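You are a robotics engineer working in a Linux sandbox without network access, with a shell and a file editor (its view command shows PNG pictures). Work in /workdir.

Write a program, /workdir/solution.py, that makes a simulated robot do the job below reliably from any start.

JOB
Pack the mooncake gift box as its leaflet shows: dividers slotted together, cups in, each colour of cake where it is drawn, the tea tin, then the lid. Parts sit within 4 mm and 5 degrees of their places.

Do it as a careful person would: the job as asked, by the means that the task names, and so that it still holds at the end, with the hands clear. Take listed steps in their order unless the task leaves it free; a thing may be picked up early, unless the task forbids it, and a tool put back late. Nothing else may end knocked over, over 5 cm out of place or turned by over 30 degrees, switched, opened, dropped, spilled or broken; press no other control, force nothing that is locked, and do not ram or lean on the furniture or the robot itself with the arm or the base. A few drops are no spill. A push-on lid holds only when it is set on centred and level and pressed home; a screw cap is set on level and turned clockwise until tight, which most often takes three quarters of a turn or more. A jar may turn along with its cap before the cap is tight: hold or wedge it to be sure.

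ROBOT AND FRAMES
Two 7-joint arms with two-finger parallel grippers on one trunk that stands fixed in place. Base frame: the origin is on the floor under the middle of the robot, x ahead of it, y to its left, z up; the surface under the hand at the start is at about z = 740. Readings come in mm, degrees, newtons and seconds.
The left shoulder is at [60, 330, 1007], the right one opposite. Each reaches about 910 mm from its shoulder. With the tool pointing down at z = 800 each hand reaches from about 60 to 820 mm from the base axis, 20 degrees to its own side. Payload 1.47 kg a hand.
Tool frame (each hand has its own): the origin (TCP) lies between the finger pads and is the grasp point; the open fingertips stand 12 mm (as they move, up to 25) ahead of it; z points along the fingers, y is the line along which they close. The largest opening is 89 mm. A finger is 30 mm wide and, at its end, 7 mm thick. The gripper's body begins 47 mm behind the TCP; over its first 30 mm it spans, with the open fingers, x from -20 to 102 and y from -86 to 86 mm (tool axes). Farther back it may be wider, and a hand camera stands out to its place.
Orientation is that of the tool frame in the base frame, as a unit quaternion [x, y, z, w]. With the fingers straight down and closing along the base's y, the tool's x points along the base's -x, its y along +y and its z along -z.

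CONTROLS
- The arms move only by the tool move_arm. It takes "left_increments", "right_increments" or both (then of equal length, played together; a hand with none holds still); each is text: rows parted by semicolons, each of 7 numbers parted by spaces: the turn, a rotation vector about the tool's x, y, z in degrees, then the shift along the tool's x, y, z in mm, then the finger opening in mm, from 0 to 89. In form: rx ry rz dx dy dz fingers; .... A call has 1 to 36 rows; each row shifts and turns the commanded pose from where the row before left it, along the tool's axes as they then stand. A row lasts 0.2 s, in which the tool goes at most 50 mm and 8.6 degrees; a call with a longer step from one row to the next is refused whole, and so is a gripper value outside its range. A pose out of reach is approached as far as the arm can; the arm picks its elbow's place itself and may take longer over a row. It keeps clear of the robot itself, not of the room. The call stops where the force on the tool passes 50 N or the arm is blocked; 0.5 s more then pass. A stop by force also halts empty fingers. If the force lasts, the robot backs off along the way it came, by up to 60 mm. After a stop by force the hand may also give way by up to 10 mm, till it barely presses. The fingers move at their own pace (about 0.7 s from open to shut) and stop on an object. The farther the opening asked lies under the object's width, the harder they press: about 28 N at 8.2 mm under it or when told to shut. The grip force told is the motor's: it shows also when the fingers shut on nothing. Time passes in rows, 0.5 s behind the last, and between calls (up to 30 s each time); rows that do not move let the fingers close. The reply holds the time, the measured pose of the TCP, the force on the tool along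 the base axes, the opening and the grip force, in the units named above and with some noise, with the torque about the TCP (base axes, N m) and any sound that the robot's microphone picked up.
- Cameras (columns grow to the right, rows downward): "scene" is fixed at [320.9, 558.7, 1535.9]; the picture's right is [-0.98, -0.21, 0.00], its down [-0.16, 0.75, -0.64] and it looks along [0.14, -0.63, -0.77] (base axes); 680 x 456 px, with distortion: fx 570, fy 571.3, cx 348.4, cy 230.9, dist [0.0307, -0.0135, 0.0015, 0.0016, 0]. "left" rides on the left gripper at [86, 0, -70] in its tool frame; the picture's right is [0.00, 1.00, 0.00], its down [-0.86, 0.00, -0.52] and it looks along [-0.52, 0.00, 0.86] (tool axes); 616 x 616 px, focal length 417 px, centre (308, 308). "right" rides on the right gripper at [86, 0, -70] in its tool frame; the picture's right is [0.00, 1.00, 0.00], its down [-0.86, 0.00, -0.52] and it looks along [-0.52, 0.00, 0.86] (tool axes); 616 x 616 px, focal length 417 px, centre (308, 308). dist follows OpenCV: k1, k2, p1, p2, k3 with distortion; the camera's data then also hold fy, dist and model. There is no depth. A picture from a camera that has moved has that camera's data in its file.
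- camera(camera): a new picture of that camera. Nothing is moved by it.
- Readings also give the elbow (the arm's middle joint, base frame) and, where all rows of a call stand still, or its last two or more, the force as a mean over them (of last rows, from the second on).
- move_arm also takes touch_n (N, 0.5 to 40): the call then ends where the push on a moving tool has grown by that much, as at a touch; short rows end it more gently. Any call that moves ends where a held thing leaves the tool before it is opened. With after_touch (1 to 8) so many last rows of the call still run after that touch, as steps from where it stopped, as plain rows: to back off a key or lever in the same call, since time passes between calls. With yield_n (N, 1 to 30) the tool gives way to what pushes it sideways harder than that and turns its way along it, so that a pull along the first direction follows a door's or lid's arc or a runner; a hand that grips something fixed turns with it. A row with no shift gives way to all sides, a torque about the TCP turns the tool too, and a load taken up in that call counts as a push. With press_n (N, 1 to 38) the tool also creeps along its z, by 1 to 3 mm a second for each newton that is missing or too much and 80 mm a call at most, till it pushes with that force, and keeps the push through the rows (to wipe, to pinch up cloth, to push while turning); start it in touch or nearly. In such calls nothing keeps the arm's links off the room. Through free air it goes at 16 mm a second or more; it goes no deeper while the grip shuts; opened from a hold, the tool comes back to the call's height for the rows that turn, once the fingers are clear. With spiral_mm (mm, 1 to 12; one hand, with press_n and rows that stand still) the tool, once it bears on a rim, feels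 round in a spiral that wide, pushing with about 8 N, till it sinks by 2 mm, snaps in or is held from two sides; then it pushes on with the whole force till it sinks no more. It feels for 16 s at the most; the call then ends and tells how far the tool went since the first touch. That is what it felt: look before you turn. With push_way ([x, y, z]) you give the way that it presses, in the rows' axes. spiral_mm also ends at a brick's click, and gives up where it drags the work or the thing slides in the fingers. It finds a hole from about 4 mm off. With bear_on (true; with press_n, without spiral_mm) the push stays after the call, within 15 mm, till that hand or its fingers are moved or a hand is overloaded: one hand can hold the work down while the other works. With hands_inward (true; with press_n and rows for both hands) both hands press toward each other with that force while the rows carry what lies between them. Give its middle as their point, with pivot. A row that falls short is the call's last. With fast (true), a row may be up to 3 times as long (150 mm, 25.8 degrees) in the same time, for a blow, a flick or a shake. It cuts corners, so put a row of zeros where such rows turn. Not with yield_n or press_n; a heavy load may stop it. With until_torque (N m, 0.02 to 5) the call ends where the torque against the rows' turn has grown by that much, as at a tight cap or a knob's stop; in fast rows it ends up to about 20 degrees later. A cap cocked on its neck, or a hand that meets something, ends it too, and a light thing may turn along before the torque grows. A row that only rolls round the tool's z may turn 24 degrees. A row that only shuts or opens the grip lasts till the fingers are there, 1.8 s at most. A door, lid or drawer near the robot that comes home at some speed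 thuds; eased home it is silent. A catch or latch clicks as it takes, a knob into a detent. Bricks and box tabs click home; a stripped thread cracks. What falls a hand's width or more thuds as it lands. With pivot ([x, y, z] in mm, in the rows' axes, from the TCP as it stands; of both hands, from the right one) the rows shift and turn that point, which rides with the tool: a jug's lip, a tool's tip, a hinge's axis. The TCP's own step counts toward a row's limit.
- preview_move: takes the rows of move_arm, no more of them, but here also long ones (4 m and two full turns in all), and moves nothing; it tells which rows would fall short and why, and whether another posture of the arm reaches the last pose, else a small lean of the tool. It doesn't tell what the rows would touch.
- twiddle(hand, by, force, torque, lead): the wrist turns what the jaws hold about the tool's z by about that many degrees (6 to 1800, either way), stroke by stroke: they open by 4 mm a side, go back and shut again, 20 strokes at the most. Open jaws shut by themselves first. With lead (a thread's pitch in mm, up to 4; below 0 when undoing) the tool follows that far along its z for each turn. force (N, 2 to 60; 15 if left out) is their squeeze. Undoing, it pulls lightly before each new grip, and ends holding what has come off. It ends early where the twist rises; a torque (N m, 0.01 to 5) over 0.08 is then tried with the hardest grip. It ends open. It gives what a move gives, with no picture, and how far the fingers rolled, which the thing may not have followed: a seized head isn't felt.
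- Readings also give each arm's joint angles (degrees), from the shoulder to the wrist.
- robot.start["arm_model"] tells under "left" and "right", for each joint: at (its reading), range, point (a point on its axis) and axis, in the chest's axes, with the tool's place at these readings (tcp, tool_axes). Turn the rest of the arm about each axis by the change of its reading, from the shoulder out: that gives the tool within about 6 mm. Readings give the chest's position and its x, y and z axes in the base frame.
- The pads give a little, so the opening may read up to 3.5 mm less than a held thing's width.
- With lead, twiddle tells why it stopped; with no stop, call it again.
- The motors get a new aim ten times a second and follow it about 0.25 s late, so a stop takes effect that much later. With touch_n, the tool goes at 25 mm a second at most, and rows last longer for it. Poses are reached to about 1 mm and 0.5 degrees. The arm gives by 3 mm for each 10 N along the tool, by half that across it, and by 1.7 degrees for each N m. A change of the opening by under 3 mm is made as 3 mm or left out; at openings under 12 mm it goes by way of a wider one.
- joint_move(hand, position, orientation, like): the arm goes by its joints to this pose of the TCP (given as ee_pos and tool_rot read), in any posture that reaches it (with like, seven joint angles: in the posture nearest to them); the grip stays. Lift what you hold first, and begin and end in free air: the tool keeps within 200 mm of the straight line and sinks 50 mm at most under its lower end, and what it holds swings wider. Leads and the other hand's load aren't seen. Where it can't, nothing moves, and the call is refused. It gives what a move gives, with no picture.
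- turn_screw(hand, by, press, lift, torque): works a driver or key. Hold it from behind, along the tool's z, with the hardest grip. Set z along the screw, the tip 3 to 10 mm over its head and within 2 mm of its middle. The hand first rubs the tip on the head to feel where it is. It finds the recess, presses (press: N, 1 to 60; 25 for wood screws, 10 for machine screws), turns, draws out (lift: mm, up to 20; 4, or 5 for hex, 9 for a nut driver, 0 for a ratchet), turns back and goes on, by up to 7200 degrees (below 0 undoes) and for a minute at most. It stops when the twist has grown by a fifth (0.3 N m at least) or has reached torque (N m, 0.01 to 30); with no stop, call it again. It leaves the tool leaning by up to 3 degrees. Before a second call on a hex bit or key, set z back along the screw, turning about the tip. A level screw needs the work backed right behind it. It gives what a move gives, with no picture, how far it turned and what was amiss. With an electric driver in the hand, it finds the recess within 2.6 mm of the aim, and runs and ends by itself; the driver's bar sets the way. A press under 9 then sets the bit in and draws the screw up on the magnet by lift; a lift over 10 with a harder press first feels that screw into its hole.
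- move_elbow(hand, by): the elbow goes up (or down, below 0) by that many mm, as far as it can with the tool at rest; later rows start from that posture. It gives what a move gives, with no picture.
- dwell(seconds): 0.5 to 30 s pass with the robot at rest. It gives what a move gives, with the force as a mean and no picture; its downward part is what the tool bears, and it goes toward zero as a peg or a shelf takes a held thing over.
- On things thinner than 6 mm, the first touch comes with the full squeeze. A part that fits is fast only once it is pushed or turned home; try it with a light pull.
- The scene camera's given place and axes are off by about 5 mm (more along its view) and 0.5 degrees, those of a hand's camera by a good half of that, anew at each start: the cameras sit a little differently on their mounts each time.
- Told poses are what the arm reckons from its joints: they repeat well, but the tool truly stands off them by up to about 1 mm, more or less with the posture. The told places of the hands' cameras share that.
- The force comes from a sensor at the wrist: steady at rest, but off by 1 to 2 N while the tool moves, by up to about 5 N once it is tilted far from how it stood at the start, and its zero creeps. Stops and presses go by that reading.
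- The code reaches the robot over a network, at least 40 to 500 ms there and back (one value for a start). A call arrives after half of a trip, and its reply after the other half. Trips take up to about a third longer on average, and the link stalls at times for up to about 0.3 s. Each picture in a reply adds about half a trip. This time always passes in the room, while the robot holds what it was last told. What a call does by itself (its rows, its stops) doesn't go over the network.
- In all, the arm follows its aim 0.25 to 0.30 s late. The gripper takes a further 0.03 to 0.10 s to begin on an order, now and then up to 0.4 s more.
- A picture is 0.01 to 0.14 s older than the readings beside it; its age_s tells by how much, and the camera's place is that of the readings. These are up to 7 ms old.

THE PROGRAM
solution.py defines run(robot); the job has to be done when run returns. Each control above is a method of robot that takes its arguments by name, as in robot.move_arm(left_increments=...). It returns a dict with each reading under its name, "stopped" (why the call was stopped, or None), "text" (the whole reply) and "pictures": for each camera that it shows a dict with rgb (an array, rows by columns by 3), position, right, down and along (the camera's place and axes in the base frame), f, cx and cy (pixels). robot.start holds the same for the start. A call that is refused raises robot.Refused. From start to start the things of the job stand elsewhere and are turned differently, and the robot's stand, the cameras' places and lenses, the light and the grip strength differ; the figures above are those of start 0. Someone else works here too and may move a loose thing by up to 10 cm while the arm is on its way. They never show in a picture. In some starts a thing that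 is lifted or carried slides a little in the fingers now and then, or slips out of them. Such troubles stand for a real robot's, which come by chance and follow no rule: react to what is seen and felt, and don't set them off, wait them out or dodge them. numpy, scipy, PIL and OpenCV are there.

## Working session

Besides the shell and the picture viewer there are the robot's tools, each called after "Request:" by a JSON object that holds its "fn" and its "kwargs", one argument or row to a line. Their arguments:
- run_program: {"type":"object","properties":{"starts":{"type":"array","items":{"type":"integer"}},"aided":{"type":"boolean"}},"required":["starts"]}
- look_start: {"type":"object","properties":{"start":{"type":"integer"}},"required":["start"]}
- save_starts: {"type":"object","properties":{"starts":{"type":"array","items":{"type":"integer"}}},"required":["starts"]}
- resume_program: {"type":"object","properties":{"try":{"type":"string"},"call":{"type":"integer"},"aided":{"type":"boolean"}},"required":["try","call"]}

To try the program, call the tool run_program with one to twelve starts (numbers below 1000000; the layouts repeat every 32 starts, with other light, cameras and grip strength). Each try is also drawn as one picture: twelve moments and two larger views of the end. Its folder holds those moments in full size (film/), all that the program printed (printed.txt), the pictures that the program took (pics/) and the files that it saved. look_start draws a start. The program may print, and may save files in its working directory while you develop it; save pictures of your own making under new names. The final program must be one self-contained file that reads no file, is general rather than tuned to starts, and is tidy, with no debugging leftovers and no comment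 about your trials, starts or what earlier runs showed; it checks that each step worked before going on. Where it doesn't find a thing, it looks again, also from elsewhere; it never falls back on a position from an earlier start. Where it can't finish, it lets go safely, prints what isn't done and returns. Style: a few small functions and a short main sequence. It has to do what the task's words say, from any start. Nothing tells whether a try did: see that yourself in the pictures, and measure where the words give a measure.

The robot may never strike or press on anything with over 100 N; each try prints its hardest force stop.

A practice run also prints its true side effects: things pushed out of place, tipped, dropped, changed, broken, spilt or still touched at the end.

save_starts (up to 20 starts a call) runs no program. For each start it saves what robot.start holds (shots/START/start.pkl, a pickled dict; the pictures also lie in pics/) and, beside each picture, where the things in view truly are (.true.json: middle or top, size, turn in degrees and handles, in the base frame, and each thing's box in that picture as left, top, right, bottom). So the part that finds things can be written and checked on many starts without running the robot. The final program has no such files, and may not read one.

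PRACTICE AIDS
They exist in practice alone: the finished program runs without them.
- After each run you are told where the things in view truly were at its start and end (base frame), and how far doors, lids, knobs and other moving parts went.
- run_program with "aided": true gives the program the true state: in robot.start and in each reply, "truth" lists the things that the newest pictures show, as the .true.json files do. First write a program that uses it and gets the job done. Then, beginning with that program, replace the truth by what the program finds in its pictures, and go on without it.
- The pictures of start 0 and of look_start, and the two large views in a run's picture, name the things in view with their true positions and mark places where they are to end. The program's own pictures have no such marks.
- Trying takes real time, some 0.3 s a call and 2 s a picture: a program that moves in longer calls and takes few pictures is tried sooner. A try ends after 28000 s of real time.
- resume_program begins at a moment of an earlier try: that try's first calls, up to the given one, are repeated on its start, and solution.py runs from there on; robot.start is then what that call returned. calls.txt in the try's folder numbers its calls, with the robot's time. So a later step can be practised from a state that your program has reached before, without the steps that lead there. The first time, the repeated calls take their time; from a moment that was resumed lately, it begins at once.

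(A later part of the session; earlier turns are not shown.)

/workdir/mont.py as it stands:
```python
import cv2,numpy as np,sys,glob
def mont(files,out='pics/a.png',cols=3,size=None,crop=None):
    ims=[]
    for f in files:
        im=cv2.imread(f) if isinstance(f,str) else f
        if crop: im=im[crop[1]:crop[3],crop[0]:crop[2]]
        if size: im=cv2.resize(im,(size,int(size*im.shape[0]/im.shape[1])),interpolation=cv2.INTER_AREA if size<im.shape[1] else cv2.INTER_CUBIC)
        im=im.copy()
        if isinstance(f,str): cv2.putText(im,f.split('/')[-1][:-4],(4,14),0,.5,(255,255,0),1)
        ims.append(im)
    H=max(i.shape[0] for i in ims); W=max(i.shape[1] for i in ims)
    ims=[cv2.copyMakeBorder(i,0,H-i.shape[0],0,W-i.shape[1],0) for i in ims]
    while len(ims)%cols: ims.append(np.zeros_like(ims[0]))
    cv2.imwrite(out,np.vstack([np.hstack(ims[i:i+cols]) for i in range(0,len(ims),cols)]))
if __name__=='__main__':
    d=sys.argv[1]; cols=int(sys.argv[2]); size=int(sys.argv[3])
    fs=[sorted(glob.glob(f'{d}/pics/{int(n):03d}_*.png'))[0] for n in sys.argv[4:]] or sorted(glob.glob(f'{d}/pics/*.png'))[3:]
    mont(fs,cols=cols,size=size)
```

```bash
cd /workdir; cat > motion0.py <<'E'
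import numpy as np, cv2, pickle
from scipy.spatial.transform import Rotation
np.set_printoptions(suppress=True,precision=2,linewidth=200)

def shift(x=0., y=0., z=0.):
    T = np.eye(4); T[:3, 3] = x, y, z
    return T
def turn(x=0., y=0., z=0.):
    T = np.eye(4); T[:3, :3] = cv2.Rodrigues(np.radians([float(x), y, z]))[0]
    return T
def angles(T):
    return Rotation.from_matrix(T[:3, :3]).as_rotvec(degrees=True)
inv = np.linalg.inv
DOWN = turn(y=180)

class Arm:
    def __init__(self, robot, side):
        self.robot, self.side = robot, side
        self.shoulder = np.add(robot.start['chest position'], robot.start['arm_model'][side]['point'][0])
        self.gap = 89
        self.read(robot.start); self.aim = self.pose
    def read(self, reply):
        self.reply = reply
        self.pose = shift(*reply[self.side + '_ee_pos'])
        self.pose[:3, :3] = Rotation.from_quat(reply[self.side + '_tool_rot']).as_matrix()
    def split(self, T):
        up = -T[:3, 2]
        axis = np.array([-up[1], up[0], 0])
        tilt = axis * np.degrees(np.arccos(np.clip(up[2], -1, 1))) / max(np.linalg.norm(axis), 1e-9)
        wrist = T[:3, 3] + 247 * up - self.shoulder
        bearing = np.degrees(np.arctan2(wrist[1], wrist[0]))
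        roll = (angles(turn(*-tilt) @ T @ DOWN)[2] - bearing) % 360
        flat = wrist - (wrist @ up) * up
        stretch = np.hypot(np.linalg.norm(flat) - 76, wrist @ up)
        return np.array([*T[:3, 3], *tilt[:2], roll + bearing]), roll, stretch
    def move(self, *poses, gap=None, step=45, **options):
        self.gap = self.gap if gap is None else gap
        rows, last = [], self.aim
        for T in poses:
            a, b = self.split(last)[0], self.split(T)[0]
            n = int(max(np.linalg.norm((b - a)[:3]) / step, np.linalg.norm((b - a)[3:]) / 8)) + 1
            for q in np.linspace(a, b, n + 1)[1:]:
                T = shift(*q[:3]) @ turn(*q[3:5]) @ turn(z=q[5]) @ DOWN
                d, last = inv(last) @ T, T
                rows.append(' '.join('%.3f' % v for v in (*angles(d), *d[:3, 3], self.gap)))
        for i in range(0, len(rows), 36):
            self.read(self.robot.move_arm(**{self.side + '_increments': ';'.join(rows[i:i + 36])}, **options))
            if self.reply['stopped']: break
        miss = inv(last) @ self.pose
        ok = not self.reply['stopped'] and np.linalg.norm(miss[:3, 3]) < 3
        self.aim = last @ shift(*0.3 * miss[:3, 3]) @ turn(*0.3 * angles(miss)) if ok else self.pose
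        print(self.side, self.reply['t'], self.split(last)[0].round(), np.round(self.split(last)[1:]), miss[:3,3], self.reply[self.side+'_joint angles'], self.reply['stopped'] or '', '' if ok else self.reply['text'][-400:])
        return ok
    def home(self):
        s = 1 if self.side == 'left' else -1
        T = shift(400, 400 * s, 1080) @ turn(z=-90 * s) @ DOWN
        self.read(self.robot.joint_move(hand=self.side, position=list(T[:3, 3]), orientation=list(Rotation.from_matrix(T[:3, :3]).as_quat()), like=[0, -10, 0, 110, 0, 80, 90]))
        self.aim = self.pose; self.rest=T
        print(self.side,'home',self.reply['t'],self.reply[self.side+'_joint angles'],self.pose[:3,3])
E
cat motion0.py > solution.py; cat >> solution.py <<'E'
DATA=[]
def look(a,tag):
    r=a.robot.camera(camera=a.side); DATA.append(dict(tag=tag,side=a.side,pic=r['pictures'][a.side],tool=a.pose,gap=a.gap,truth=r['truth'])); return r['truth']
def best(arms,c,L):
    out=[]
    for a in arms:
        for yaw in range(0,360,30):
            for lean in (0,15,30,-15,-30):
                T=shift(*c)@turn(z=yaw)@turn(y=lean)@DOWN@shift(*-np.array(L))
                q,roll,st=a.split(T)
                if 25<roll<335 and st<630: out.append((abs(lean)*10+abs(q[5]-a.split(a.aim)[0][5])+(300 if a.side=='left' else 0),len(out),a,T))
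    return min(out)[2:]
def run(robot):
    L,R=Arm(robot,'left'),Arm(robot,'right')
    for a in (L,R): a.home()
    things=[]
    for a,s,ys in ((L,1,(430,200)),(R,-1,(250,480))):
        for y in ys:
            a.move(shift(580,s*y,1090)@turn(z=-90*s)@DOWN); things+=look(a,'survey')
        a.move(a.rest)
    things=list({(t['name'],*t['centre']):t for t in things}.values())
    b=[t for t in things if t['name']=='mooncake box'][0]; B=shift(*b['centre'][:2],800)@turn(z=b['yaw']+90)
    print([t for t in things if 'leaflet' in t['name'] or 'board' in t['name']],b)
    for a,yaws in ((L,(270,180,90)),(R,(90,180,270))):
        for yaw in yaws:
            a.move(B@turn(z=yaw)@shift(0,0,0)@turn(y=0)@DOWN@shift(30,0,-170)); look(a,'box')
        if a is L:
            for t in things:
                if 'lid' in t['name'] or 'long' in t['name']:
                    a.move(shift(*t['centre'])@turn(z=t['yaw']+180)@DOWN@shift(30,0,-190)); look(a,t['name'])
            a.move(a.rest)
    last=R
    for t in sorted(things,key=lambda t:t['centre'][1]):
        if t['name'] in ('cake cup','mooncake','tea tin'):
            a,T=best((L,R),t['centre'],(48,0,120))
            if a is not last: last.move(last.rest); last=a
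            a.move(T); look(a,(t['name'],t['centre'],0))
            a,T=best((a,),t['centre'],(0,0,75)); a.move(T); look(a,(t['name'],t['centre'],1))
    pickle.dump(DATA,open('data.pkl','wb'))
E
```

```text
(no output)
```

Request:
{"fn": "run_program", "kwargs": {
  "starts": [4,5,6,11,13,23],
  "aided": true
}}

```text
start 4: the program ran to its end; ended at 93 s after 73 calls; force stops 0; side effects: none; picture: runs/009_start4/film.png
truly, at the start (base frame, mm): long divider middle [582.0, 258.0, 770.0], turned -86.0 degrees; short divider middle [492.0, 252.0, 770.0], turned -86.0 degrees; short divider middle [537.0, 255.0, 770.0], turned -86.0 degrees; cake cup middle [716.0, 64.0, 761.0], turned 110.0 degrees; mooncake middle [580.0, -353.0, 767.0], turned 108.0 degrees; cake cup middle [766.0, -24.0, 761.0], turned 97.0 degrees; mooncake middle [465.0, -37.0, 762.0], turned -10.0 degrees; cake cup middle [762.0, -104.0, 761.0], turned -65.0 degrees; mooncake middle [556.0, -183.0, 767.0], turned 169.0 degrees; cake cup middle [756.0, -207.0, 761.0], turned -86.0 degrees; mooncake middle [759.0, -331.0, 767.0], turned -92.0 degrees; cake cup middle [836.0, -296.0, 761.0], turned 133.0 degrees; mooncake middle [679.0, -323.0, 767.0], turned 143.0 degrees; tea tin middle [479.0, -326.0, 767.0], turned 180.0 degrees; mooncake box lid middle [708.0, 251.0, 774.0], turned -86.0 degrees; mooncake box middle [592.0, 8.0, 776.0], turned -86.0 degrees
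truly, at the end (base frame, mm): long divider middle [582.0, 258.0, 770.0], turned -86.0 degrees; short divider middle [492.0, 252.0, 770.0], turned -86.0 degrees; short divider middle [537.0, 255.0, 770.0], turned -86.0 degrees; cake cup middle [716.0, 64.0, 761.0], turned 110.0 degrees; mooncake middle [580.0, -353.0, 767.0], turned 108.0 degrees; cake cup middle [766.0, -24.0, 761.0], turned 97.0 degrees; cake cup middle [762.0, -104.0, 761.0], turned -65.0 degrees; mooncake middle [556.0, -183.0, 767.0], turned 169.0 degrees; cake cup middle [756.0, -207.0, 761.0], turned -86.0 degrees; mooncake middle [759.0, -331.0, 767.0], turned -92.0 degrees; cake cup middle [836.0, -296.0, 761.0], turned 133.0 degrees; mooncake middle [679.0, -323.0, 767.0], turned 143.0 degrees; tea tin middle [479.0, -326.0, 767.0], turned 180.0 degrees; mooncake box lid middle [708.0, 251.0, 774.0], turned -86.0 degrees; mooncake board middle [647.0, 11.0, 751.0], turned -86.0 degrees; mooncake box middle [592.0, 8.0, 776.0], turned -86.0 degrees
-69.5]  
right 60.3 [ 735. -373.  887.   -0.    0.  240.] [244. 614.] [-0.01  0.24  0.5 ] [-24.8, 54.0, 40.8, 59.2, -32.7, 77.1, -49.4]  
right 61.7 [ 759. -331.  842.   -0.    0.  240.] [240. 628.] [-0.88  0.28  0.6 ] [-17.0, 62.1, 38.1, 50.4, -34.1, 76.2, -47.4]  
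right 64.8 [ 455. -368.  887.   -0.    0.  240.] [245. 345.] [ 0.85 -0.26  0.2 ] [-66.3, -14.8, 59.8, 138.8, 16.8, 50.0, -78.5]  
right 66.1 [ 479. -326.  842.   -0.    0.  240.] [239. 353.] [1.49 0.18 0.8 ] [-72.4, 6.7, 73.2, 137.4, -9.8, 41.0, -52.2]  
right 68.6 [ 655. -365.  887.   -0.    0.  240.] [243. 535.] [-1.22 -0.45  0.6 ] [-41.9, 38.9, 50.5, 90.9, -32.1, 65.7, -43.8]  
right 69.8 [ 679. -323.  842.   -0.    0.  240.] [239. 549.] [-0.64 -0.9   0.9 ] [-33.1, 45.9, 46.4, 86.1, -35.6, 63.4, -39.0]  
right 71.5 [ 769. -335.  864.    8.  -13.  210.] [213. 586.] [-0.16  0.05  0.26] [-28.9, 52.2, 41.6, 72.6, -29.7, 53.4, -17.9]  
right 73.3 [ 817. -296.  833.   -0.  -15.  180.] [177. 622.] [-0.15  0.3   0.21] [-12.6, 61.5, 30.9, 55.1, -33.3, 55.3, 16.3]  
right 75.6 [ 708. -207.  881.    0.    0.  180.] [169. 596.] [0.  0.4 0.3] [-10.0, 47.6, 34.1, 68.6, -26.0, 71.2, 23.5]  
right 77.5 [ 737. -207.  833.   -0.  -15.  180.] [169. 553.] [0.41 0.   0.05] [-12.6, 45.7, 31.7, 84.2, -36.0, 44.5, 31.8]  
right 79.4 [ 508. -183.  887.    0.    0.  180.] [162. 415.] [0.1 0.4 0.6] [-29.7, 9.0, 49.1, 123.8, -9.0, 50.4, 25.0]  
right 80.5 [ 556. -183.  842.    0.    0.  180.] [163. 449.] [ 0.8 -0.4 -0.4] [-22.9, 24.0, 42.5, 114.7, -21.3, 49.2, 31.4]  
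right 82.2 [ 714. -104.  881.    0.    0.  180.] [161. 628.] [-0.1 -0.1 -0.3] [3.6, 57.3, 34.2, 50.8, -28.8, 78.8, 30.0]  
right 83.3 [ 743. -104.  833.   -0.  -15.  180.] [160. 587.] [ 0.31 -1.3  -1.11] [0.1, 52.2, 30.5, 71.7, -37.3, 50.7, 38.4]  
right 85.7 [417. -37. 882.   0.   0. 180.] [141. 405.] [-0.8  0.1  0.4] [-12.2, 7.2, 52.4, 126.6, -7.3, 49.0, 44.5]  
right 87.0 [465. -37. 837.   0.   0. 180.] [144. 431.] [-0.5  0.4  0.1] [-8.8, 22.2, 47.1, 119.7, -22.4, 46.8, 51.6]  
right 88.9 [689. -24. 864.  -0. -15. 180.] [152. 574.] [ 0.03 -0.5  -0.42] [5.6, 46.7, 32.9, 76.3, -38.1, 54.0, 47.6]  
right 90.0 [747. -24. 833.  -0. -15. 180.] [154. 622.] [-0.43  0.2  -0.28] [11.0, 60.9, 29.7, 54.9, -38.0, 58.2, 41.2]  
right 91.6 [639.  64. 864.  -0. -15. 180.] [143. 579.] [ 0.2   0.3  -0.27] [14.9, 47.4, 32.9, 74.9, -40.3, 56.1, 57.2]  
right 92.7 [697.  64. 833.  -0. -15. 180.] [145. 623.] [ 0.42 -0.3  -0.36] [19.6, 61.5, 29.9, 53.5, -39.8, 60.5, 49.8]

start 5: the program ran to its end; ended at 93 s after 73 calls; force stops 0; side effects: none; picture: runs/009_start5/film.png
truly, at the start (base frame, mm): long divider middle [534.0, 270.0, 770.0], turned -85.0 degrees; short divider middle [444.0, 262.0, 770.0], turned -85.0 degrees; short divider middle [489.0, 266.0, 770.0], turned -85.0 degrees; cake cup middle [695.0, 77.0, 761.0], turned -85.0 degrees; mooncake middle [645.0, -342.0, 767.0], turned -110.0 degrees; cake cup middle [685.0, -8.0, 761.0], turned 105.0 degrees; mooncake middle [486.0, -154.0, 767.0], turned -72.0 degrees; cake cup middle [728.0, -104.0, 761.0], turned 40.0 degrees; mooncake middle [625.0, -216.0, 767.0], turned 33.0 degrees; cake cup middle [711.0, -256.0, 761.0], turned -172.0 degrees; mooncake middle [519.0, -364.0,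 764.0], turned -57.0 degrees; cake cup middle [803.0, -311.0, 761.0], turned -138.0 degrees; mooncake middle [617.0, -135.0, 767.0], turned -115.0 degrees; tea tin middle [508.0, -229.0, 772.0], turned -85.0 degrees; mooncake box lid middle [660.0, 264.0, 774.0], turned -85.0 degrees; mooncake box middle [549.0, 20.0, 776.0], turned -85.0 degrees
truly, at the end (base frame, mm): long divider middle [534.0, 270.0, 770.0], turned -85.0 degrees; short divider middle [444.0, 262.0, 770.0], turned -85.0 degrees; short divider middle [489.0, 266.0, 770.0], turned -85.0 degrees; cake cup middle [695.0, 77.0, 761.0], turned -85.0 degrees; mooncake middle [645.0, -342.0, 767.0], turned -110.0 degrees; cake cup middle [685.0, -8.0, 761.0], turned 105.0 degrees; mooncake middle [486.0, -154.0, 767.0], turned -72.0 degrees; mooncake middle [519.0, -364.0, 764.0], turned -57.0 degrees; tea tin middle [508.0, -229.0, 772.0], turned -85.0 degrees; mooncake box lid middle [660.0, 264.0, 774.0], turned -85.0 degrees; mooncake board middle [603.0, 24.0, 751.0], turned -85.0 degrees; mooncake box middle [549.0, 20.0, 776.0], turned -85.0 degrees; mooncake leaflet middle [888.0, 105.0, 873.0], turned -88.0 degrees; noodle press board middle [608.0, 25.0, 416.0], turned -85.0 degrees
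 887.   -0.    0.  270.] [276. 528.] [-0.5 -0.2  0.5] [-49.1, 41.1, 57.1, 92.3, -36.7, 67.4, -73.5]  
right 61.3 [ 645. -342.  842.   -0.    0.  270.] [271. 516.] [0.1 0.  0.2] [-43.6, 43.7, 54.3, 95.6, -39.5, 62.0, -67.0]  
right 63.2 [ 764. -378.  864.   13.   -8.  240.] [249. 611.] [ 0.18  0.07 -0.28] [-33.5, 60.2, 49.4, 61.0, -30.3, 66.2, -54.4]  
right 64.9 [ 786. -321.  833.    8.  -13.  210.] [212. 599.] [ 0.25  0.24 -0.09] [-25.5, 58.5, 41.4, 66.7, -32.9, 53.2, -16.8]  
right 67.2 [ 669. -280.  881.   -0.    0.  210.] [205. 549.] [0.27 0.27 1.  ] [-28.2, 40.4, 44.7, 86.3, -30.1, 65.8, -8.0]  
right 68.4 [ 711. -256.  836.   -0.    0.  210.] [203. 584.] [ 0.68  0.62 -0.5 ] [-18.8, 51.6, 40.0, 72.9, -33.3, 67.1, -7.0]  
right 70.5 [ 466. -253.  892.   -0.    0.  210.] [199. 363.] [-1.67  0.42  2.  ] [-52.0, -10.5, 61.7, 135.8, 11.9, 49.8, -28.3]  
right 72.0 [ 508. -229.  847.   -0.    0.  210.] [197. 393.] [ 0.4  -0.69 -0.1 ] [-47.5, 16.6, 61.8, 128.1, -20.6, 46.0, -2.1]  
right 73.4 [ 583. -240.  887.   -0.    0.  210.] [200. 473.] [ 0.11 -0.05 -0.  ] [-38.5, 26.4, 54.7, 108.6, -25.4, 58.1, -2.8]  
right 75.5 [ 625. -216.  842.   -0.    0.  210.] [199. 507.] [-0.11  0.4  -1.3 ] [-28.3, 38.5, 48.6, 98.7, -33.4, 58.4, 2.3]  
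right 78.2 [ 444. -178.  887.   -0.    0.  210.] [188. 361.] [ 0.68 -0.64 -0.5 ] [-48.7, -12.5, 68.9, 135.6, 15.6, 49.8, -20.4]  
right 80.4 [ 486. -154.  842.   -0.    0.  210.] [188. 394.] [-0.38 -1.14 -0.4 ] [-40.8, 20.0, 65.1, 127.9, -25.2, 46.2, 10.9]  
right 82.1 [ 575. -159.  887.   -0.    0.  210.] [192. 484.] [-0.78 -0.11  0.6 ] [-30.4, 30.1, 56.6, 105.7, -28.8, 59.9, 7.6]  
right 83.3 [ 617. -135.  842.   -0.    0.  210.] [191. 521.] [ 0.2  -0.35 -0.3 ] [-20.0, 42.2, 50.2, 94.6, -36.0, 60.7, 11.1]  
right 84.6 [ 686. -128.  881.   -0.    0.  210.] [192. 595.] [-0.32  1.09  0.1 ] [-9.3, 51.3, 46.0, 68.4, -35.4, 74.1, 4.6]  
right 85.9 [ 711. -114.  833.    8.  -13.  210.] [193. 552.] [ 0.27  0.5  -0.71] [-15.8, 51.1, 46.2, 84.3, -43.2, 46.9, 11.3]  
right 88.2 [643. -32. 881.  -0.   0. 210.] [183. 592.] [-0.08  0.88  0.2 ] [-0.8, 50.5, 46.3, 70.2, -35.8, 73.2, 14.6]  
right 90.3 [668. -18. 833.   8. -13. 210.] [183. 548.] [ 0.5  -0.18  0.8 ] [-6.2, 50.4, 45.6, 85.1, -45.5, 46.9, 22.2]  
right 91.6 [628.  38. 864.   8. -13. 210.] [177. 545.] [0.23 0.3  0.46] [-1.0, 46.4, 46.7, 86.0, -43.7, 50.0, 27.5]  
right 92.8 [678.  67. 833.   8. -13. 210.] [177. 599.] [ 0.32 -0.43 -0.18] [9.1, 59.5, 42.1, 64.9, -44.2, 55.0, 22.6]

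start 6: the program ran to its end; ended at 97 s after 73 calls; force stops 0; side effects: none; picture: runs/009_start6/film.png
truly, at the start (base frame, mm): long divider middle [530.0, 246.0, 770.0], turned -96.0 degrees; short divider middle [441.0, 254.0, 770.0], turned -96.0 degrees; short divider middle [486.0, 250.0, 770.0], turned -96.0 degrees; cake cup middle [654.0, 27.0, 761.0], turned -96.0 degrees; mooncake middle [504.0, -390.0, 763.0], turned -123.0 degrees; cake cup middle [686.0, -72.0, 761.0], turned 174.0 degrees; mooncake middle [382.0, -151.0, 767.0], turned 18.0 degrees; cake cup middle [637.0, -152.0, 761.0], turned -96.0 degrees; mooncake middle [528.0, -247.0, 767.0], turned 19.0 degrees; cake cup middle [696.0, -379.0, 759.0], turned -85.0 degrees; mooncake middle [339.0, -325.0, 763.0], turned 13.0 degrees; cake cup middle [687.0, -282.0, 761.0], turned -87.0 degrees; mooncake middle [373.0, -26.0, 764.0], turned 74.0 degrees; tea tin middle [417.0, -241.0, 772.0], turned -96.0 degrees; mooncake box lid middle [653.0, 218.0, 774.0], turned -96.0 degrees; mooncake box middle [501.0, -3.0, 776.0], turned -96.0 degrees
truly, at the end (base frame, mm): long divider middle [530.0, 246.0, 770.0], turned -96.0 degrees; short divider middle [441.0, 254.0, 770.0], turned -96.0 degrees; short divider middle [486.0, 250.0, 770.0], turned -96.0 degrees; cake cup middle [654.0, 27.0, 761.0], turned -96.0 degrees; mooncake middle [504.0, -390.0, 763.0], turned -123.0 degrees; cake cup middle [686.0, -72.0, 761.0], turned 174.0 degrees; mooncake middle [382.0, -151.0, 767.0], turned 18.0 degrees; cake cup middle [637.0, -152.0, 761.0], turned -96.0 degrees; mooncake middle [528.0, -247.0, 767.0], turned 19.0 degrees; cake cup middle [696.0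, -379.0, 759.0], turned -85.0 degrees; mooncake middle [339.0, -325.0, 763.0], turned 13.0 degrees; cake cup middle [687.0, -282.0, 761.0], turned -87.0 degrees; mooncake middle [373.0, -26.0, 764.0], turned 74.0 degrees; tea tin middle [417.0, -241.0, 772.0], turned -96.0 degrees; mooncake box lid middle [653.0, 218.0, 774.0], turned -96.0 degrees; mooncake board middle [555.0, -8.0, 751.0], turned -96.0 degrees
9.2 [ 696. -427.  879.   -0.    0.  270.] [279. 580.] [-1.   0.1  0.6] [-40.9, 50.9, 51.8, 73.9, -39.5, 73.6, -78.8]  
right 60.5 [ 696. -379.  834.   -0.    0.  270.] [274. 567.] [-0.5  0.1  0.3] [-38.4, 53.4, 51.7, 79.0, -42.9, 68.2, -72.1]  
right 63.9 [ 339. -373.  883.   -0.    0.  270.] [279. 240.] [0.7 0.3 0.3] [-137.3, 48.0, 129.3, 157.9, -39.8, 63.6, -66.2]  
right 65.1 [ 339. -325.  838.   -0.    0.  270.] [269. 218.] [ 0.5 -0.5  0.5] [-130.4, 38.8, 126.4, 162.4, -40.5, 50.9, -58.6]  
right 68.3 [ 687. -330.  881.   -0.    0.  270.] [270. 564.] [-0.8 -0.8 -0.3] [-34.7, 46.2, 50.8, 81.0, -36.3, 69.9, -70.3]  
right 69.5 [ 687. -282.  836.   -0.    0.  270.] [266. 558.] [-0.8 -0.5 -1.3] [-29.4, 49.3, 48.4, 82.8, -38.5, 65.2, -64.7]  
right 72.0 [ 528. -295.  887.   -0.    0.  270.] [266. 413.] [0.1 0.6 1. ] [-65.1, 17.9, 72.7, 123.4, -21.4, 53.0, -69.9]  
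right 74.0 [ 528. -247.  842.   -0.    0.  270.] [260. 408.] [ 0.1  0.3 -0.3] [-51.0, 24.0, 63.8, 124.3, -29.1, 48.3, -59.1]  
right 75.6 [ 417. -289.  892.   -0.    0.  270.] [263. 313.] [ 1.1 -0.2  0.5] [-112.9, 29.2, 121.8, 144.8, -30.3, 55.3, -59.4]  
right 76.8 [ 417. -241.  847.   -0.    0.  270.] [256. 305.] [-0.9  0.2  0. ] [-102.3, 17.5, 115.5, 146.5, -23.3, 43.9, -58.4]  
right 78.9 [ 637. -200.  881.   -0.    0.  270.] [257. 530.] [0.2 0.  0.9] [-127.1, -40.1, 127.3, 91.8, 34.0, 65.8, -97.6]  
right 80.1 [ 637. -152.  836.   -0.    0.  270.] [253. 533.] [-0.3  0.2 -0.9] [-126.3, -44.5, 131.8, 90.6, 36.3, 61.6, -94.2]  
right 82.3 [ 382. -199.  887.   -0.    0.  270.] [248. 300.] [ 0.4 -0.7  0.9] [-102.9, 29.1, 126.2, 147.7, -28.8, 53.7, -45.2]  
right 83.5 [ 382. -151.  842.   -0.    0.  270.] [241. 304.] [-0.6  0.3  0.1] [-90.9, 14.1, 119.1, 147.1, -19.0, 41.6, -46.4]  
right 85.8 [ 686. -120.  881.   -0.    0.  270.] [251. 597.] [1.2 0.2 0.7] [-134.5, -52.4, 133.1, 67.0, 36.7, 75.0, -88.7]  
right 87.1 [686. -72. 836.  -0.   0. 270.] [248. 606.] [0.2 0.2 0.1] [-134.3, -57.7, 137.2, 63.1, 37.0, 71.8, -83.8]  
right 90.3 [373. -74. 884.  -0.   0. 270.] [231. 351.] [0.1 0.7 0.3] [-74.4, 13.4, 114.8, 137.5, -16.2, 49.4, -38.1]  
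right 92.3 [373. -26. 839.  -0.   0. 270.] [226. 369.] [-0.9  0.1  0.5] [-69.5, -12.9, 113.2, 133.8, 17.5, 42.5, -58.8]  
right 94.5 [654. -21. 881.  -0.   0. 270.] [243. 606.] [ 0.9 -0.9 -0.2] [-127.4, -54.1, 133.8, 63.4, 37.2, 76.3, -79.2]  
right 96.5 [654.  27. 836.  -0.   0. 270.] [239. 622.] [ 1.9  0.4 -2.1] [-128.5, -62.2, 136.0, 54.3, 39.6, 75.5, -74.2]

start 11: the program ran to its end; ended at 118 s after 73 calls; force stops 0; side effects: none; picture: runs/009_start11/film.png
truly, at the start (base frame, mm): long divider middle [617.0, 91.0, 770.0], turned -95.0 degrees; short divider middle [528.0, 99.0, 770.0], turned -95.0 degrees; short divider middle [572.0, 95.0, 770.0], turned -95.0 degrees; cake cup middle [769.0, -120.0, 761.0], turned 62.0 degrees; mooncake middle [616.0, -502.0, 767.0], turned 61.0 degrees; cake cup middle [734.0, -217.0, 761.0], turned -95.0 degrees; mooncake middle [446.0, -314.0, 763.0], turned 126.0 degrees; cake cup middle [706.0, -548.0, 759.0], turned -11.0 degrees; mooncake middle [489.0, -518.0, 767.0], turned -115.0 degrees; cake cup middle [734.0, -324.0, 761.0], turned 39.0 degrees; mooncake middle [452.0, -230.0, 763.0], turned -16.0 degrees; cake cup middle [763.0, -476.0, 761.0], turned 87.0 degrees; mooncake middle [631.0, -328.0, 767.0], turned -90.0 degrees; tea tin middle [467.0, -434.0, 772.0], turned 12.0 degrees; mooncake box lid middle [740.0, 64.0, 774.0], turned -95.0 degrees; mooncake box middle [589.0, -158.0, 776.0], turned -95.0 degrees
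truly, at the end (base frame, mm): long divider middle [617.0, 91.0, 770.0], turned -95.0 degrees; short divider middle [528.0, 99.0, 770.0], turned -95.0 degrees; short divider middle [572.0, 95.0, 770.0], turned -95.0 degrees; cake cup middle [769.0, -120.0, 761.0], turned 62.0 degrees; mooncake middle [616.0, -502.0, 767.0], turned 61.0 degrees; cake cup middle [734.0, -217.0, 761.0], turned -95.0 degrees; mooncake middle [446.0, -314.0, 763.0], turned 126.0 degrees; cake cup middle [706.0, -548.0, 759.0], turned -11.0 degrees; cake cup middle [734.0, -324.0, 761.0], turned 39.0 degrees; mooncake middle [452.0, -230.0, 763.0], turned -16.0 degrees; cake cup middle [763.0, -476.0, 761.0], turned 87.0 degrees; tea tin middle [467.0, -434.0, 772.0], turned 12.0 degrees; mooncake box lid middle [740.0, 64.0, 774.0], turned -95.0 degrees; mooncake board middle [643.0, -163.0, 751.0], turned -95.0 degrees; mooncake box middle [589.0, -158.0, 776.0], turned -95.0 degrees; mooncake leaflet middle [955.0, -100.0, 873.0], turned -90.0 degrees
.1 ] [-62.8, 6.1, 34.0, 124.9, -4.5, 50.1, -86.0]  
right 71.5 [ 489. -518.  842.   -0.    0.  240.] [264. 401.] [-0.59  0.57 -0.6 ] [-57.7, 12.0, 34.6, 126.8, -9.9, 43.6, -76.4]  
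right 74.3 [ 592. -544.  887.   -0.    0.  240.] [262. 513.] [ 0.4  -1.04  0.6 ] [-50.3, 27.8, 33.8, 98.5, -17.6, 59.0, -70.3]  
right 77.1 [ 616. -502.  842.   -0.    0.  240.] [257. 513.] [0.27 0.07 0.5 ] [-44.1, 33.3, 32.2, 98.2, -21.0, 54.6, -63.7]  
right 80.2 [ 721. -500.  881.   -0.    0.  210.] [224. 619.] [ 0.17 -0.36 -0.1 ] [-26.5, 51.8, 23.2, 57.0, -18.8, 74.5, -36.4]  
right 82.8 [ 746. -486.  833.    8.  -13.  210.] [227. 586.] [ 0.36 -0.46  1.07] [-34.0, 50.8, 28.1, 73.4, -13.9, 49.8, -39.2]  
right 86.0 [ 425. -458.  892.   -0.    0.  210.] [229. 338.] [-0.24  0.55  0.7 ] [-53.8, -11.6, 33.8, 140.6, 8.6, 49.4, -56.4]  
right 88.7 [ 467. -434.  847.   -0.    0.  210.] [224. 355.] [-1.17  0.02 -0.6 ] [-52.5, 1.4, 38.0, 137.2, -1.0, 41.8, -44.0]  
right 91.1 [ 589. -352.  887.   -0.    0.  210.] [212. 471.] [-0.71  0.97 -0.  ] [-40.5, 21.2, 41.9, 109.4, -16.8, 55.9, -21.0]  
right 93.2 [ 631. -328.  842.   -0.    0.  210.] [210. 502.] [-0.83 -0.36 -0.4 ] [-31.8, 32.7, 37.5, 101.1, -23.6, 54.5, -14.8]  
right 95.1 [ 692. -348.  881.   -0.    0.  210.] [212. 570.] [-0.28  0.42 -1.1 ] [-26.1, 41.3, 34.9, 79.5, -24.2, 66.8, -18.5]  
right 97.2 [ 734. -324.  836.   -0.    0.  210.] [209. 603.] [-0.53 -0.08 -0.2 ] [-17.9, 53.0, 31.5, 65.8, -27.0, 68.0, -17.1]  
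right 101.0 [ 404. -338.  883.   -0.    0.  210.] [211. 295.] [ 0.57 -0.25  0.5 ] [-43.0, -22.9, 41.5, 149.0, 19.4, 50.0, -46.7]  
right 102.9 [ 446. -314.  838.   -0.    0.  210.] [208. 320.] [ 0.88  0.28 -0.1 ] [-48.7, -5.2, 51.5, 144.3, 6.2, 39.1, -32.4]  
right 104.8 [ 410. -254.  883.   -0.    0.  210.] [198. 308.] [0.51 0.06 0.5 ] [-37.5, -21.8, 49.3, 146.2, 21.1, 50.2, -34.2]  
right 106.9 [ 452. -230.  838.   -0.    0.  210.] [196. 338.] [ 0.31 -0.74 -0.3 ] [-46.4, -0.8, 60.8, 141.0, 1.5, 39.2, -16.8]  
right 110.3 [ 692. -241.  881.   -0.    0.  210.] [202. 575.] [-0.04  1.01  0.  ] [-20.2, 45.0, 42.0, 77.1, -30.3, 68.9, -6.0]  
right 112.4 [ 734. -217.  836.   -0.    0.  210.] [200. 612.] [-0.73  0.27  0.2 ] [-10.4, 57.6, 37.6, 60.2, -32.8, 71.9, -6.5]  
right 115.1 [ 727. -144.  881.   -0.    0.  210.] [194. 629.] [-0.27  1.   -0.1 ] [-1.2, 57.9, 37.1, 50.7, -31.3, 79.1, -2.7]  
right 117.0 [ 752. -130.  833.    8.  -13.  210.] [195. 587.] [ 0.24  0.5  -0.61] [-10.8, 55.9, 41.2, 71.8, -37.7, 50.3, 3.2]

start 13: the program ran to its end; ended at 99 s after 73 calls; force stops 0; side effects: none; picture: runs/009_start13/film.png
truly, at the start (base frame, mm): long divider middle [536.0, 243.0, 770.0], turned -86.0 degrees; short divider middle [446.0, 237.0, 770.0], turned -86.0 degrees; short divider middle [491.0, 240.0, 770.0], turned -86.0 degrees; cake cup middle [670.0, 50.0, 761.0], turned 77.0 degrees; mooncake middle [627.0, -337.0, 767.0], turned 93.0 degrees; cake cup middle [731.0, -51.0, 761.0], turned 79.0 degrees; mooncake middle [498.0, -175.0, 767.0], turned -66.0 degrees; cake cup middle [706.0, -132.0, 761.0], turned -86.0 degrees; mooncake middle [637.0, -224.0, 767.0], turned -157.0 degrees; cake cup middle [712.0, -222.0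, 761.0], turned -86.0 degrees; mooncake middle [551.0, -392.0, 763.0], turned 48.0 degrees; cake cup middle [776.0, -348.0, 761.0], turned 48.0 degrees; mooncake middle [611.0, -155.0, 767.0], turned 174.0 degrees; tea tin middle [503.0, -255.0, 772.0], turned -86.0 degrees; mooncake box lid middle [662.0, 236.0, 774.0], turned -86.0 degrees; mooncake box middle [547.0, -7.0, 776.0], turned -86.0 degrees
truly, at the end (base frame, mm): long divider middle [536.0, 243.0, 770.0], turned -86.0 degrees; short divider middle [446.0, 237.0, 770.0], turned -86.0 degrees; short divider middle [491.0, 240.0, 770.0], turned -86.0 degrees; cake cup middle [670.0, 50.0, 761.0], turned 77.0 degrees; cake cup middle [731.0, -51.0, 761.0], turned 79.0 degrees; mooncake middle [498.0, -175.0, 767.0], turned -66.0 degrees; cake cup middle [706.0, -132.0, 761.0], turned -86.0 degrees; cake cup middle [712.0, -222.0, 761.0], turned -86.0 degrees; mooncake middle [551.0, -392.0, 763.0], turned 48.0 degrees; cake cup middle [776.0, -348.0, 761.0], turned 48.0 degrees; mooncake middle [611.0, -155.0, 767.0], turned 174.0 degrees; tea tin middle [503.0, -255.0, 772.0], turned -86.0 degrees; mooncake box lid middle [662.0, 236.0, 774.0], turned -86.0 degrees; mooncake board middle [602.0, -3.0, 751.0], turned -86.0 degrees; mooncake box middle [547.0, -7.0, 776.0], turned -86.0 degrees; mooncake leaflet middle [913.0, 68.0, 873.0], turned -95.0 degrees
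] [214. 612.] [-0.71  0.17  0.4 ] [-25.5, 54.1, 41.6, 60.4, -33.7, 76.4, -18.7]  
right 64.3 [ 759. -358.  833.    8.  -13.  210.] [215. 574.] [-0.3  -0.03 -0.55] [-35.2, 55.2, 46.6, 76.9, -36.8, 50.8, -16.1]  
right 66.6 [ 585. -361.  887.   -0.    0.  210.] [213. 468.] [-0.34  0.73  0.2 ] [-54.8, 26.8, 58.0, 109.9, -27.1, 58.1, -14.6]  
right 68.0 [ 627. -337.  842.   -0.    0.  210.] [211. 498.] [-0.52  0.51  0.3 ] [-42.5, 37.7, 50.3, 101.2, -33.8, 57.7, -9.1]  
right 70.4 [ 461. -279.  892.   -0.    0.  210.] [203. 354.] [-0.75  0.03  0.7 ] [-63.1, -18.4, 68.2, 137.0, 22.0, 51.9, -40.1]  
right 72.1 [ 503. -255.  847.   -0.    0.  210.] [200. 383.] [-0.73  0.27 -0.3 ] [-104.1, -15.8, 112.4, 130.4, 20.9, 45.3, -36.0]  
right 73.9 [ 595. -248.  887.   -0.    0.  210.] [201. 483.] [-0.59  0.35  0.8 ] [-121.5, -30.8, 121.8, 105.9, 30.2, 60.3, -41.7]  
right 75.4 [ 637. -224.  842.   -0.    0.  210.] [200. 517.] [-0.03  0.45 -0.4 ] [-130.0, -41.5, 129.9, 95.6, 35.8, 60.3, -41.5]  
right 76.9 [ 670. -246.  881.   -0.    0.  210.] [202. 553.] [-0.73 -0.19  0.3 ] [-136.3, -43.8, 129.4, 84.6, 35.2, 68.3, -42.2]  
right 78.7 [ 712. -222.  836.   -0.    0.  210.] [201. 590.] [-0.04 -0.14  0.7 ] [-142.9, -55.4, 133.8, 70.3, 39.2, 70.0, -39.3]  
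right 81.9 [ 456. -199.  887.   -0.    0.  210.] [192. 364.] [-0.35  0.14 -0.1 ] [-87.2, 12.7, 106.9, 134.7, -15.9, 50.2, 0.5]  
right 83.5 [ 498. -175.  842.   -0.    0.  210.] [191. 397.] [ 2.16 -0.95 -0.3 ] [-42.9, 22.2, 64.8, 126.1, -27.4, 47.8, 9.5]  
right 85.0 [ 569. -179.  887.   -0.    0.  210.] [193. 473.] [ 0.23  0.13 -0.1 ] [-35.2, 29.1, 59.3, 108.1, -28.8, 59.6, 6.2]  
right 87.2 [ 611. -155.  842.   -0.    0.  210.] [192. 509.] [ 0.01  0.58 -1.  ] [-23.5, 40.1, 50.9, 98.0, -35.5, 59.5, 9.7]  
right 88.8 [ 664. -156.  881.   -0.    0.  210.] [194. 566.] [-0.7   0.75 -0.3 ] [-17.7, 46.4, 50.0, 79.8, -36.0, 70.5, 5.5]  
right 90.5 [ 706. -132.  836.   -0.    0.  210.] [193. 604.] [-0.58  0.01 -0.2 ] [-7.4, 58.0, 44.7, 63.8, -38.7, 72.3, 4.1]  
right 92.7 [689. -75. 881.  -0.   0. 210.] [188. 615.] [-0.41  0.45  0.1 ] [-1.1, 55.7, 45.0, 59.6, -36.9, 77.0, 7.7]  
right 94.2 [714. -61. 833.   8. -13. 210.] [188. 572.] [ 0.82 -0.01 -0.77] [-8.6, 55.3, 46.3, 76.4, -45.0, 50.7, 14.1]  
right 96.6 [628.  26. 881.  -0.   0. 210.] [178. 607.] [0.06 2.23 1.1 ] [6.7, 54.2, 46.3, 63.5, -37.2, 75.7, 18.6]  
right 98.9 [653.  40. 833.   8. -13. 210.] [178. 564.] [ 0.54 -0.74 -0.74] [1.1, 53.1, 45.3, 79.5, -46.6, 49.9, 26.6]

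start 23: the program ran to its end; ended at 97 s after 73 calls; force stops 0; side effects: none; picture: runs/009_start23/film.png
truly, at the start (base frame, mm): long divider middle [590.0, 157.0, 770.0], turned -93.0 degrees; short divider middle [500.0, 162.0, 770.0], turned -93.0 degrees; short divider middle [545.0, 160.0, 770.0], turned -93.0 degrees; cake cup middle [730.0, -31.0, 761.0], turned 88.0 degrees; mooncake middle [619.0, -476.0, 764.0], turned -44.0 degrees; cake cup middle [728.0, -157.0, 761.0], turned -89.0 degrees; mooncake middle [441.0, -166.0, 764.0], turned 73.0 degrees; cake cup middle [713.0, -236.0, 761.0], turned -93.0 degrees; mooncake middle [550.0, -343.0, 767.0], turned -6.0 degrees; cake cup middle [711.0, -363.0, 761.0], turned 10.0 degrees; mooncake middle [484.0, -434.0, 767.0], turned 164.0 degrees; cake cup middle [737.0, -482.0, 759.0], turned 11.0 degrees; mooncake middle [434.0, -263.0, 764.0], turned 3.0 degrees; tea tin middle [477.0, -340.0, 772.0], turned -22.0 degrees; mooncake box lid middle [714.0, 135.0, 774.0], turned -93.0 degrees; mooncake box middle [570.0, -92.0, 776.0], turned -93.0 degrees
truly, at the end (base frame, mm): long divider middle [590.0, 157.0, 770.0], turned -93.0 degrees; short divider middle [500.0, 162.0, 770.0], turned -93.0 degrees; short divider middle [545.0, 160.0, 770.0], turned -93.0 degrees; cake cup middle [730.0, -31.0, 761.0], turned 88.0 degrees; mooncake middle [619.0, -476.0, 764.0], turned -44.0 degrees; cake cup middle [728.0, -157.0, 761.0], turned -89.0 degrees; mooncake middle [441.0, -166.0, 764.0], turned 73.0 degrees; cake cup middle [713.0, -236.0, 761.0], turned -93.0 degrees; mooncake middle [550.0, -343.0, 767.0], turned -6.0 degrees; cake cup middle [711.0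, -363.0, 761.0], turned 10.0 degrees; mooncake middle [484.0, -434.0, 767.0], turned 164.0 degrees; cake cup middle [737.0, -482.0, 759.0], turned 11.0 degrees; mooncake middle [434.0, -263.0, 764.0], turned 3.0 degrees; tea tin middle [477.0, -340.0, 772.0], turned -22.0 degrees; mooncake box lid middle [714.0, 135.0, 774.0], turned -93.0 degrees; mooncake board middle [625.0, -95.0, 751.0], turned -93.0 degrees
.6 ] [-53.3, 29.3, 40.5, 99.5, -21.5, 59.5, -65.2]  
right 62.7 [ 619. -476.  839.   -0.    0.  240.] [255. 508.] [ 1.32  0.28 -0.7 ] [-46.3, 34.8, 38.1, 98.8, -25.3, 55.4, -58.5]  
right 64.5 [ 460. -476.  887.   -0.    0.  240.] [260. 372.] [ 0.15 -0.08  0.7 ] [-66.6, -3.0, 46.3, 133.5, 3.1, 48.6, -82.3]  
right 66.7 [ 484. -434.  842.   -0.    0.  240.] [254. 370.] [-1.14 -0.38  0.2 ] [-62.0, 6.8, 48.2, 134.1, -7.5, 41.5, -68.3]  
right 68.7 [ 687. -405.  881.   -0.    0.  240.] [247. 568.] [-0.14 -1.19  1.5 ] [-34.4, 42.5, 39.7, 80.1, -27.7, 67.3, -51.5]  
right 70.2 [ 711. -363.  836.   -0.    0.  240.] [243. 581.] [-0.12  0.19  1.1 ] [-27.1, 49.7, 37.0, 74.8, -30.2, 65.2, -47.4]  
right 73.0 [ 526. -385.  887.   -0.    0.  240.] [247. 413.] [ 0.64 -0.02 -0.9 ] [-58.8, 9.1, 53.6, 124.1, -9.3, 50.8, -59.7]  
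right 74.4 [ 550. -343.  842.   -0.    0.  240.] [242. 422.] [ 0.53 -0.08 -0.2 ] [-48.4, 20.2, 49.1, 121.5, -20.8, 46.8, -46.5]  
right 76.0 [ 453. -382.  892.   -0.    0.  240.] [247. 346.] [0.48 0.3  0.  ] [-60.1, -13.0, 51.6, 138.7, 13.1, 50.2, -77.7]  
right 78.1 [ 477. -340.  847.   -0.    0.  240.] [241. 352.] [-0.65 -0.32 -0.3 ] [-60.6, 1.4, 59.3, 137.8, -2.0, 41.7, -60.0]  
right 79.4 [ 410. -305.  884.   -0.    0.  240.] [236. 301.] [-0.57 -0.13  0.1 ] [-49.8, -26.5, 53.0, 147.2, 26.5, 52.6, -76.8]  
right 80.8 [ 434. -263.  839.   -0.    0.  240.] [230. 314.] [ 0.21 -0.24  0.  ] [-58.3, -12.1, 69.2, 145.0, 17.3, 41.0, -62.9]  
right 83.3 [ 689. -278.  881.   -0.    0.  240.] [235. 568.] [-0.75 -0.03  0.8 ] [-27.5, 45.6, 47.5, 79.6, -34.1, 69.4, -37.0]  
right 84.7 [ 713. -236.  836.   -0.    0.  240.] [232. 589.] [-1.01 -0.34  0.5 ] [-19.5, 54.5, 45.3, 71.2, -38.1, 69.3, -33.5]  
right 88.1 [ 417. -208.  884.   -0.    0.  240.] [221. 326.] [ 1.37  0.83 -0.1 ] [-97.7, 22.1, 118.2, 141.8, -24.8, 51.9, -21.6]  
right 89.5 [ 441. -166.  839.   -0.    0.  240.] [217. 348.] [ 0.5   0.87 -0.5 ] [-80.8, -6.7, 104.0, 138.1, 10.2, 41.0, -44.3]  
right 91.7 [ 704. -199.  881.   -0.    0.  240.] [228. 594.] [ 0.54 -0.2  -0.8 ] [-140.6, -51.6, 132.7, 68.8, 36.6, 74.3, -65.9]  
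right 93.1 [ 728. -157.  836.   -0.    0.  240.] [225. 619.] [ 0.27  0.07 -1.1 ] [-143.8, -61.3, 135.5, 56.6, 39.4, 74.7, -61.0]  
right 95.1 [688. -55. 881.  -0.   0. 210.] [186. 622.] [ 0.26 -0.31  0.  ] [-133.5, -60.1, 129.6, 53.9, 42.4, 81.1, -22.4]  
right 96.6 [713. -41. 833.   8. -13. 210.] [187. 579.] [ 0.47 -0.16 -0.45] [-127.1, -56.7, 133.4, 73.6, 49.9, 53.5, -30.9]
```

```bash
cd /workdir; ls runs; ls runs/*start4; cut -c1-260 runs/*_start4/printed.txt
```

```text
002_start1
004_start0
005_start0
006_start0
007_start0
008_start0
009_start11
009_start13
009_start23
009_start4
009_start5
009_start6
calls.txt
data.pkl
film
film.png
pics
printed.txt
solution.py
left home 5.2 [-14.9, -25.6, 2.5, 123.0, 1.1, 82.4, 77.3] [ 399.9  400.5 1080.1]
right home 10.2 [-9.7, -25.7, -1.4, 123.0, -0.8, 82.5, 79.1] [ 399.6 -400.1 1080.4]
left 12.6 [ 580.  430. 1090.   -0.    0.  270.] [259. 561.] [ 0.2 -0.7 -0.8] [-14.1, 10.7, 3.6, 83.4, -0.7, 86.0, 79.6]  
left 15.3 [ 580.  200. 1090.   -0.    0.  270.] [284. 566.] [ 0.5 -0.2  1. ] [2.7, 12.5, 13.2, 81.7, -2.7, 86.2, 105.9]  
left 17.3 [ 400.  400. 1080.   -0.    0.  270.] [258. 419.] [0.9 0.  0. ] [-9.4, -25.2, -1.9, 122.6, -0.8, 82.8, 79.0]  
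right 19.9 [ 580. -250. 1090.    0.   -0.   90.] [ 81. 558.] [ 0.5 -0.1 -0.6] [-1.1, 10.3, 11.0, 84.2, -1.5, 85.8, 99.9]  
right 22.6 [ 580. -480. 1090.    0.   -0.   90.] [106. 570.] [-0.9 -1.   0.7] [-16.0, 13.8, -0.2, 79.5, 0.4, 87.0, 73.9]  
right 25.1 [ 400. -400. 1080.    0.   -0.   90.] [102. 419.] [ 0.  -0.5  0.9] [-13.9, -25.2, 1.6, 122.7, 1.0, 82.7, 77.5]  
[] {'name': 'mooncake box', 'centre': [592.0, 8.0, 776.0], 'size': [222.0, 152.0, 48.0], 'yaw': -86.0, 'tilt': 0, 'foot_top_z': [752.0, 800.0]}
left 27.9 [590.  38. 970.  -0.  -0. 274.] [303. 569.] [-0.93 -1.38  1.4 ] [13.9, 28.4, 20.5, 80.1, -10.1, 73.7, 128.6]  
left 31.0 [622.  10. 970.  -0.   0. 184.] [214. 608.] [-1.12 -0.19  0.6 ] [9.9, 41.2, 33.8, 63.6, -21.8, 81.1, 44.1]  
left 34.9 [594. -22. 970.   0.   0.  94.] [127. 602.] [0.84 0.45 0.4 ] [4.8, 44.1, 49.2, 66.0, -32.0, 82.7, -37.1]  
left 37.5 [584. 228. 960.   0.   0.  94.] [105. 500.] [1.76 0.22 0.2 ] [-40.4, 22.1, 59.8, 101.9, -20.5, 67.7, -60.7]  
left 39.6 [710. 221. 964.   0.   0.  94.] [104. 618.] [ 0.12  0.7  -0.7 ] [-13.9, 48.5, 46.0, 57.3, -32.7, 85.4, -62.5]  
left 44.9 [ 400.  400. 1080.   -0.    0.  270.] [258. 419.] [-0.5 -0.5  0.1] [-53.8, -31.4, 31.5, 122.4, 15.7, 85.2, 62.4]  
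right 48.3 [594. -22. 970.   0.   0.  94.] [ 64. 580.] [ 1.48 -0.   -0.4 ] [12.7, 31.5, 24.3, 76.0, -12.8, 75.4, 123.1]  
right 51.5 [622.  10. 970.  -0.   0. 184.] [153. 618.] [-1.2   1.01 -0.4 ] [11.0, 44.5, 37.2, 59.3, -25.3, 83.1, 38.3]  
right 54.8 [590.  38. 970.  -0.  -0. 274.] [239. 607.] [-1.18 -0.69  0.4 ] [5.2, 47.4, 54.2, 63.4, -36.9, 85.3, -42.1]  
right 57.5 [ 580. -401.  887.   -0.    0.  270.] [278. 467.] [ 1.2 -0.1 -1.8] [-62.5, 28.6, 62.3, 110.2, -29.7, 59.0, -77.6]  
right 58.7 [ 580. -353.  842.   -0.    0.  270.] [273. 452.] [-0.7 -0.5 -0.5] [-54.8, 31.9, 57.9, 113.3, -33.9, 53.6, -69.5]  
right 60.3 [ 735. -373.  887.   -0.    0.  240.] [244. 614.] [-0.01  0.24  0.5 ] [-24.8, 54.0, 40.8, 59.2, -32.7, 77.1, -49.4]  
right 61.7 [ 759. -331.  842.   -0.    0.  240.] [240. 628.] [-0.88  0.28  0.6 ] [-17.0, 62.1, 38.1, 50.4, -34.1, 76.2, -47.4]  
right 64.8 [ 455. -368.  887.   -0.    0.  240.] [245. 345.] [ 0.85 -0.26  0.2 ] [-66.3, -14.8, 59.8, 138.8, 16.8, 50.0, -78.5]  
right 66.1 [ 479. -326.  842.   -0.    0.  240.] [239. 353.] [1.49 0.18 0.8 ] [-72.4, 6.7, 73.2, 137.4, -9.8, 41.0, -52.2]  
right 68.6 [ 655. -365.  887.   -0.    0.  240.] [243. 535.] [-1.22 -0.45  0.6 ] [-41.9, 38.9, 50.5, 90.9, -32.1, 65.7, -43.8]  
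right 69.8 [ 679. -323.  842.   -0.    0.  240.] [239. 549.] [-0.64 -0.9   0.9 ] [-33.1, 45.9, 46.4, 86.1, -35.6, 63.4, -39.0]  
right 71.5 [ 769. -335.  864.    8.  -13.  210.] [213. 586.] [-0.16  0.05  0.26] [-28.9, 52.2, 41.6, 72.6, -29.7, 53.4, -17.9]  
right 73.3 [ 817. -296.  833.   -0.  -15.  180.] [177. 622.] [-0.15  0.3   0.21] [-12.6, 61.5, 30.9, 55.1, -33.3, 55.3, 16.3]  
right 75.6 [ 708. -207.  881.    0.    0.  180.] [169. 596.] [0.  0.4 0.3] [-10.0, 47.6, 34.1, 68.6, -26.0, 71.2, 23.5]  
right 77.5 [ 737. -207.  833.   -0.  -15.  180.] [169. 553.] [0.41 0.   0.05] [-12.6, 45.7, 31.7, 84.2, -36.0, 44.5, 31.8]  
right 79.4 [ 508. -183.  887.    0.    0.  180.] [162. 415.] [0.1 0.4 0.6] [-29.7, 9.0, 49.1, 123.8, -9.0, 50.4, 25.0]  
right 80.5 [ 556. -183.  842.    0.    0.  180.] [163. 449.] [ 0.8 -0.4 -0.4] [-22.9, 24.0, 42.5, 114.7, -21.3, 49.2, 31.4]  
right 82.2 [ 714. -104.  881.    0.    0.  180.] [161. 628.] [-0.1 -0.1 -0.3] [3.6, 57.3, 34.2, 50.8, -28.8, 78.8, 30.0]  
right 83.3 [ 743. -104.  833.   -0.  -15.  180.] [160. 587.] [ 0.31 -1.3  -1.11] [0.1, 52.2, 30.5, 71.7, -37.3, 50.7, 38.4]  
right 85.7 [417. -37. 882.   0.   0. 180.] [141. 405.] [-0.8  0.1  0.4] [-12.2, 7.2, 52.4, 126.6, -7.3, 49.0, 44.5]  
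right 87.0 [465. -37. 837.   0.   0. 180.] [144. 431.] [-0.5  0.4  0.1] [-8.8, 22.2, 47.1, 119.7, -22.4, 46.8, 51.6]  
right 88.9 [689. -24. 864.  -0. -15. 180.] [152. 574.] [ 0.03 -0.5  -0.42] [5.6, 46.7, 32.9, 76.3, -38.1, 54.0, 47.6]  
right 90.0 [747. -24. 833.  -0. -15. 180.] [154. 622.] [-0.43  0.2  -0.28] [11.0, 60.9, 29.7, 54.9, -38.0, 58.2, 41.2]  
right 91.6 [639.  64. 864.  -0. -15. 180.] [143. 579.] [ 0.2   0.3  -0.27] [14.9, 47.4, 32.9, 74.9, -40.3, 56.1, 57.2]  
right 92.7 [697.  64. 833.  -0. -15. 180.] [145. 623.] [ 0.42 -0.3  -0.36] [19.6, 61.5, 29.9, 53.5, -39.8, 60.5, 49.8]  
```

```bash
cd /workdir; python3 mont.py runs/009_start23 7 285
```

```text
(no output)
```

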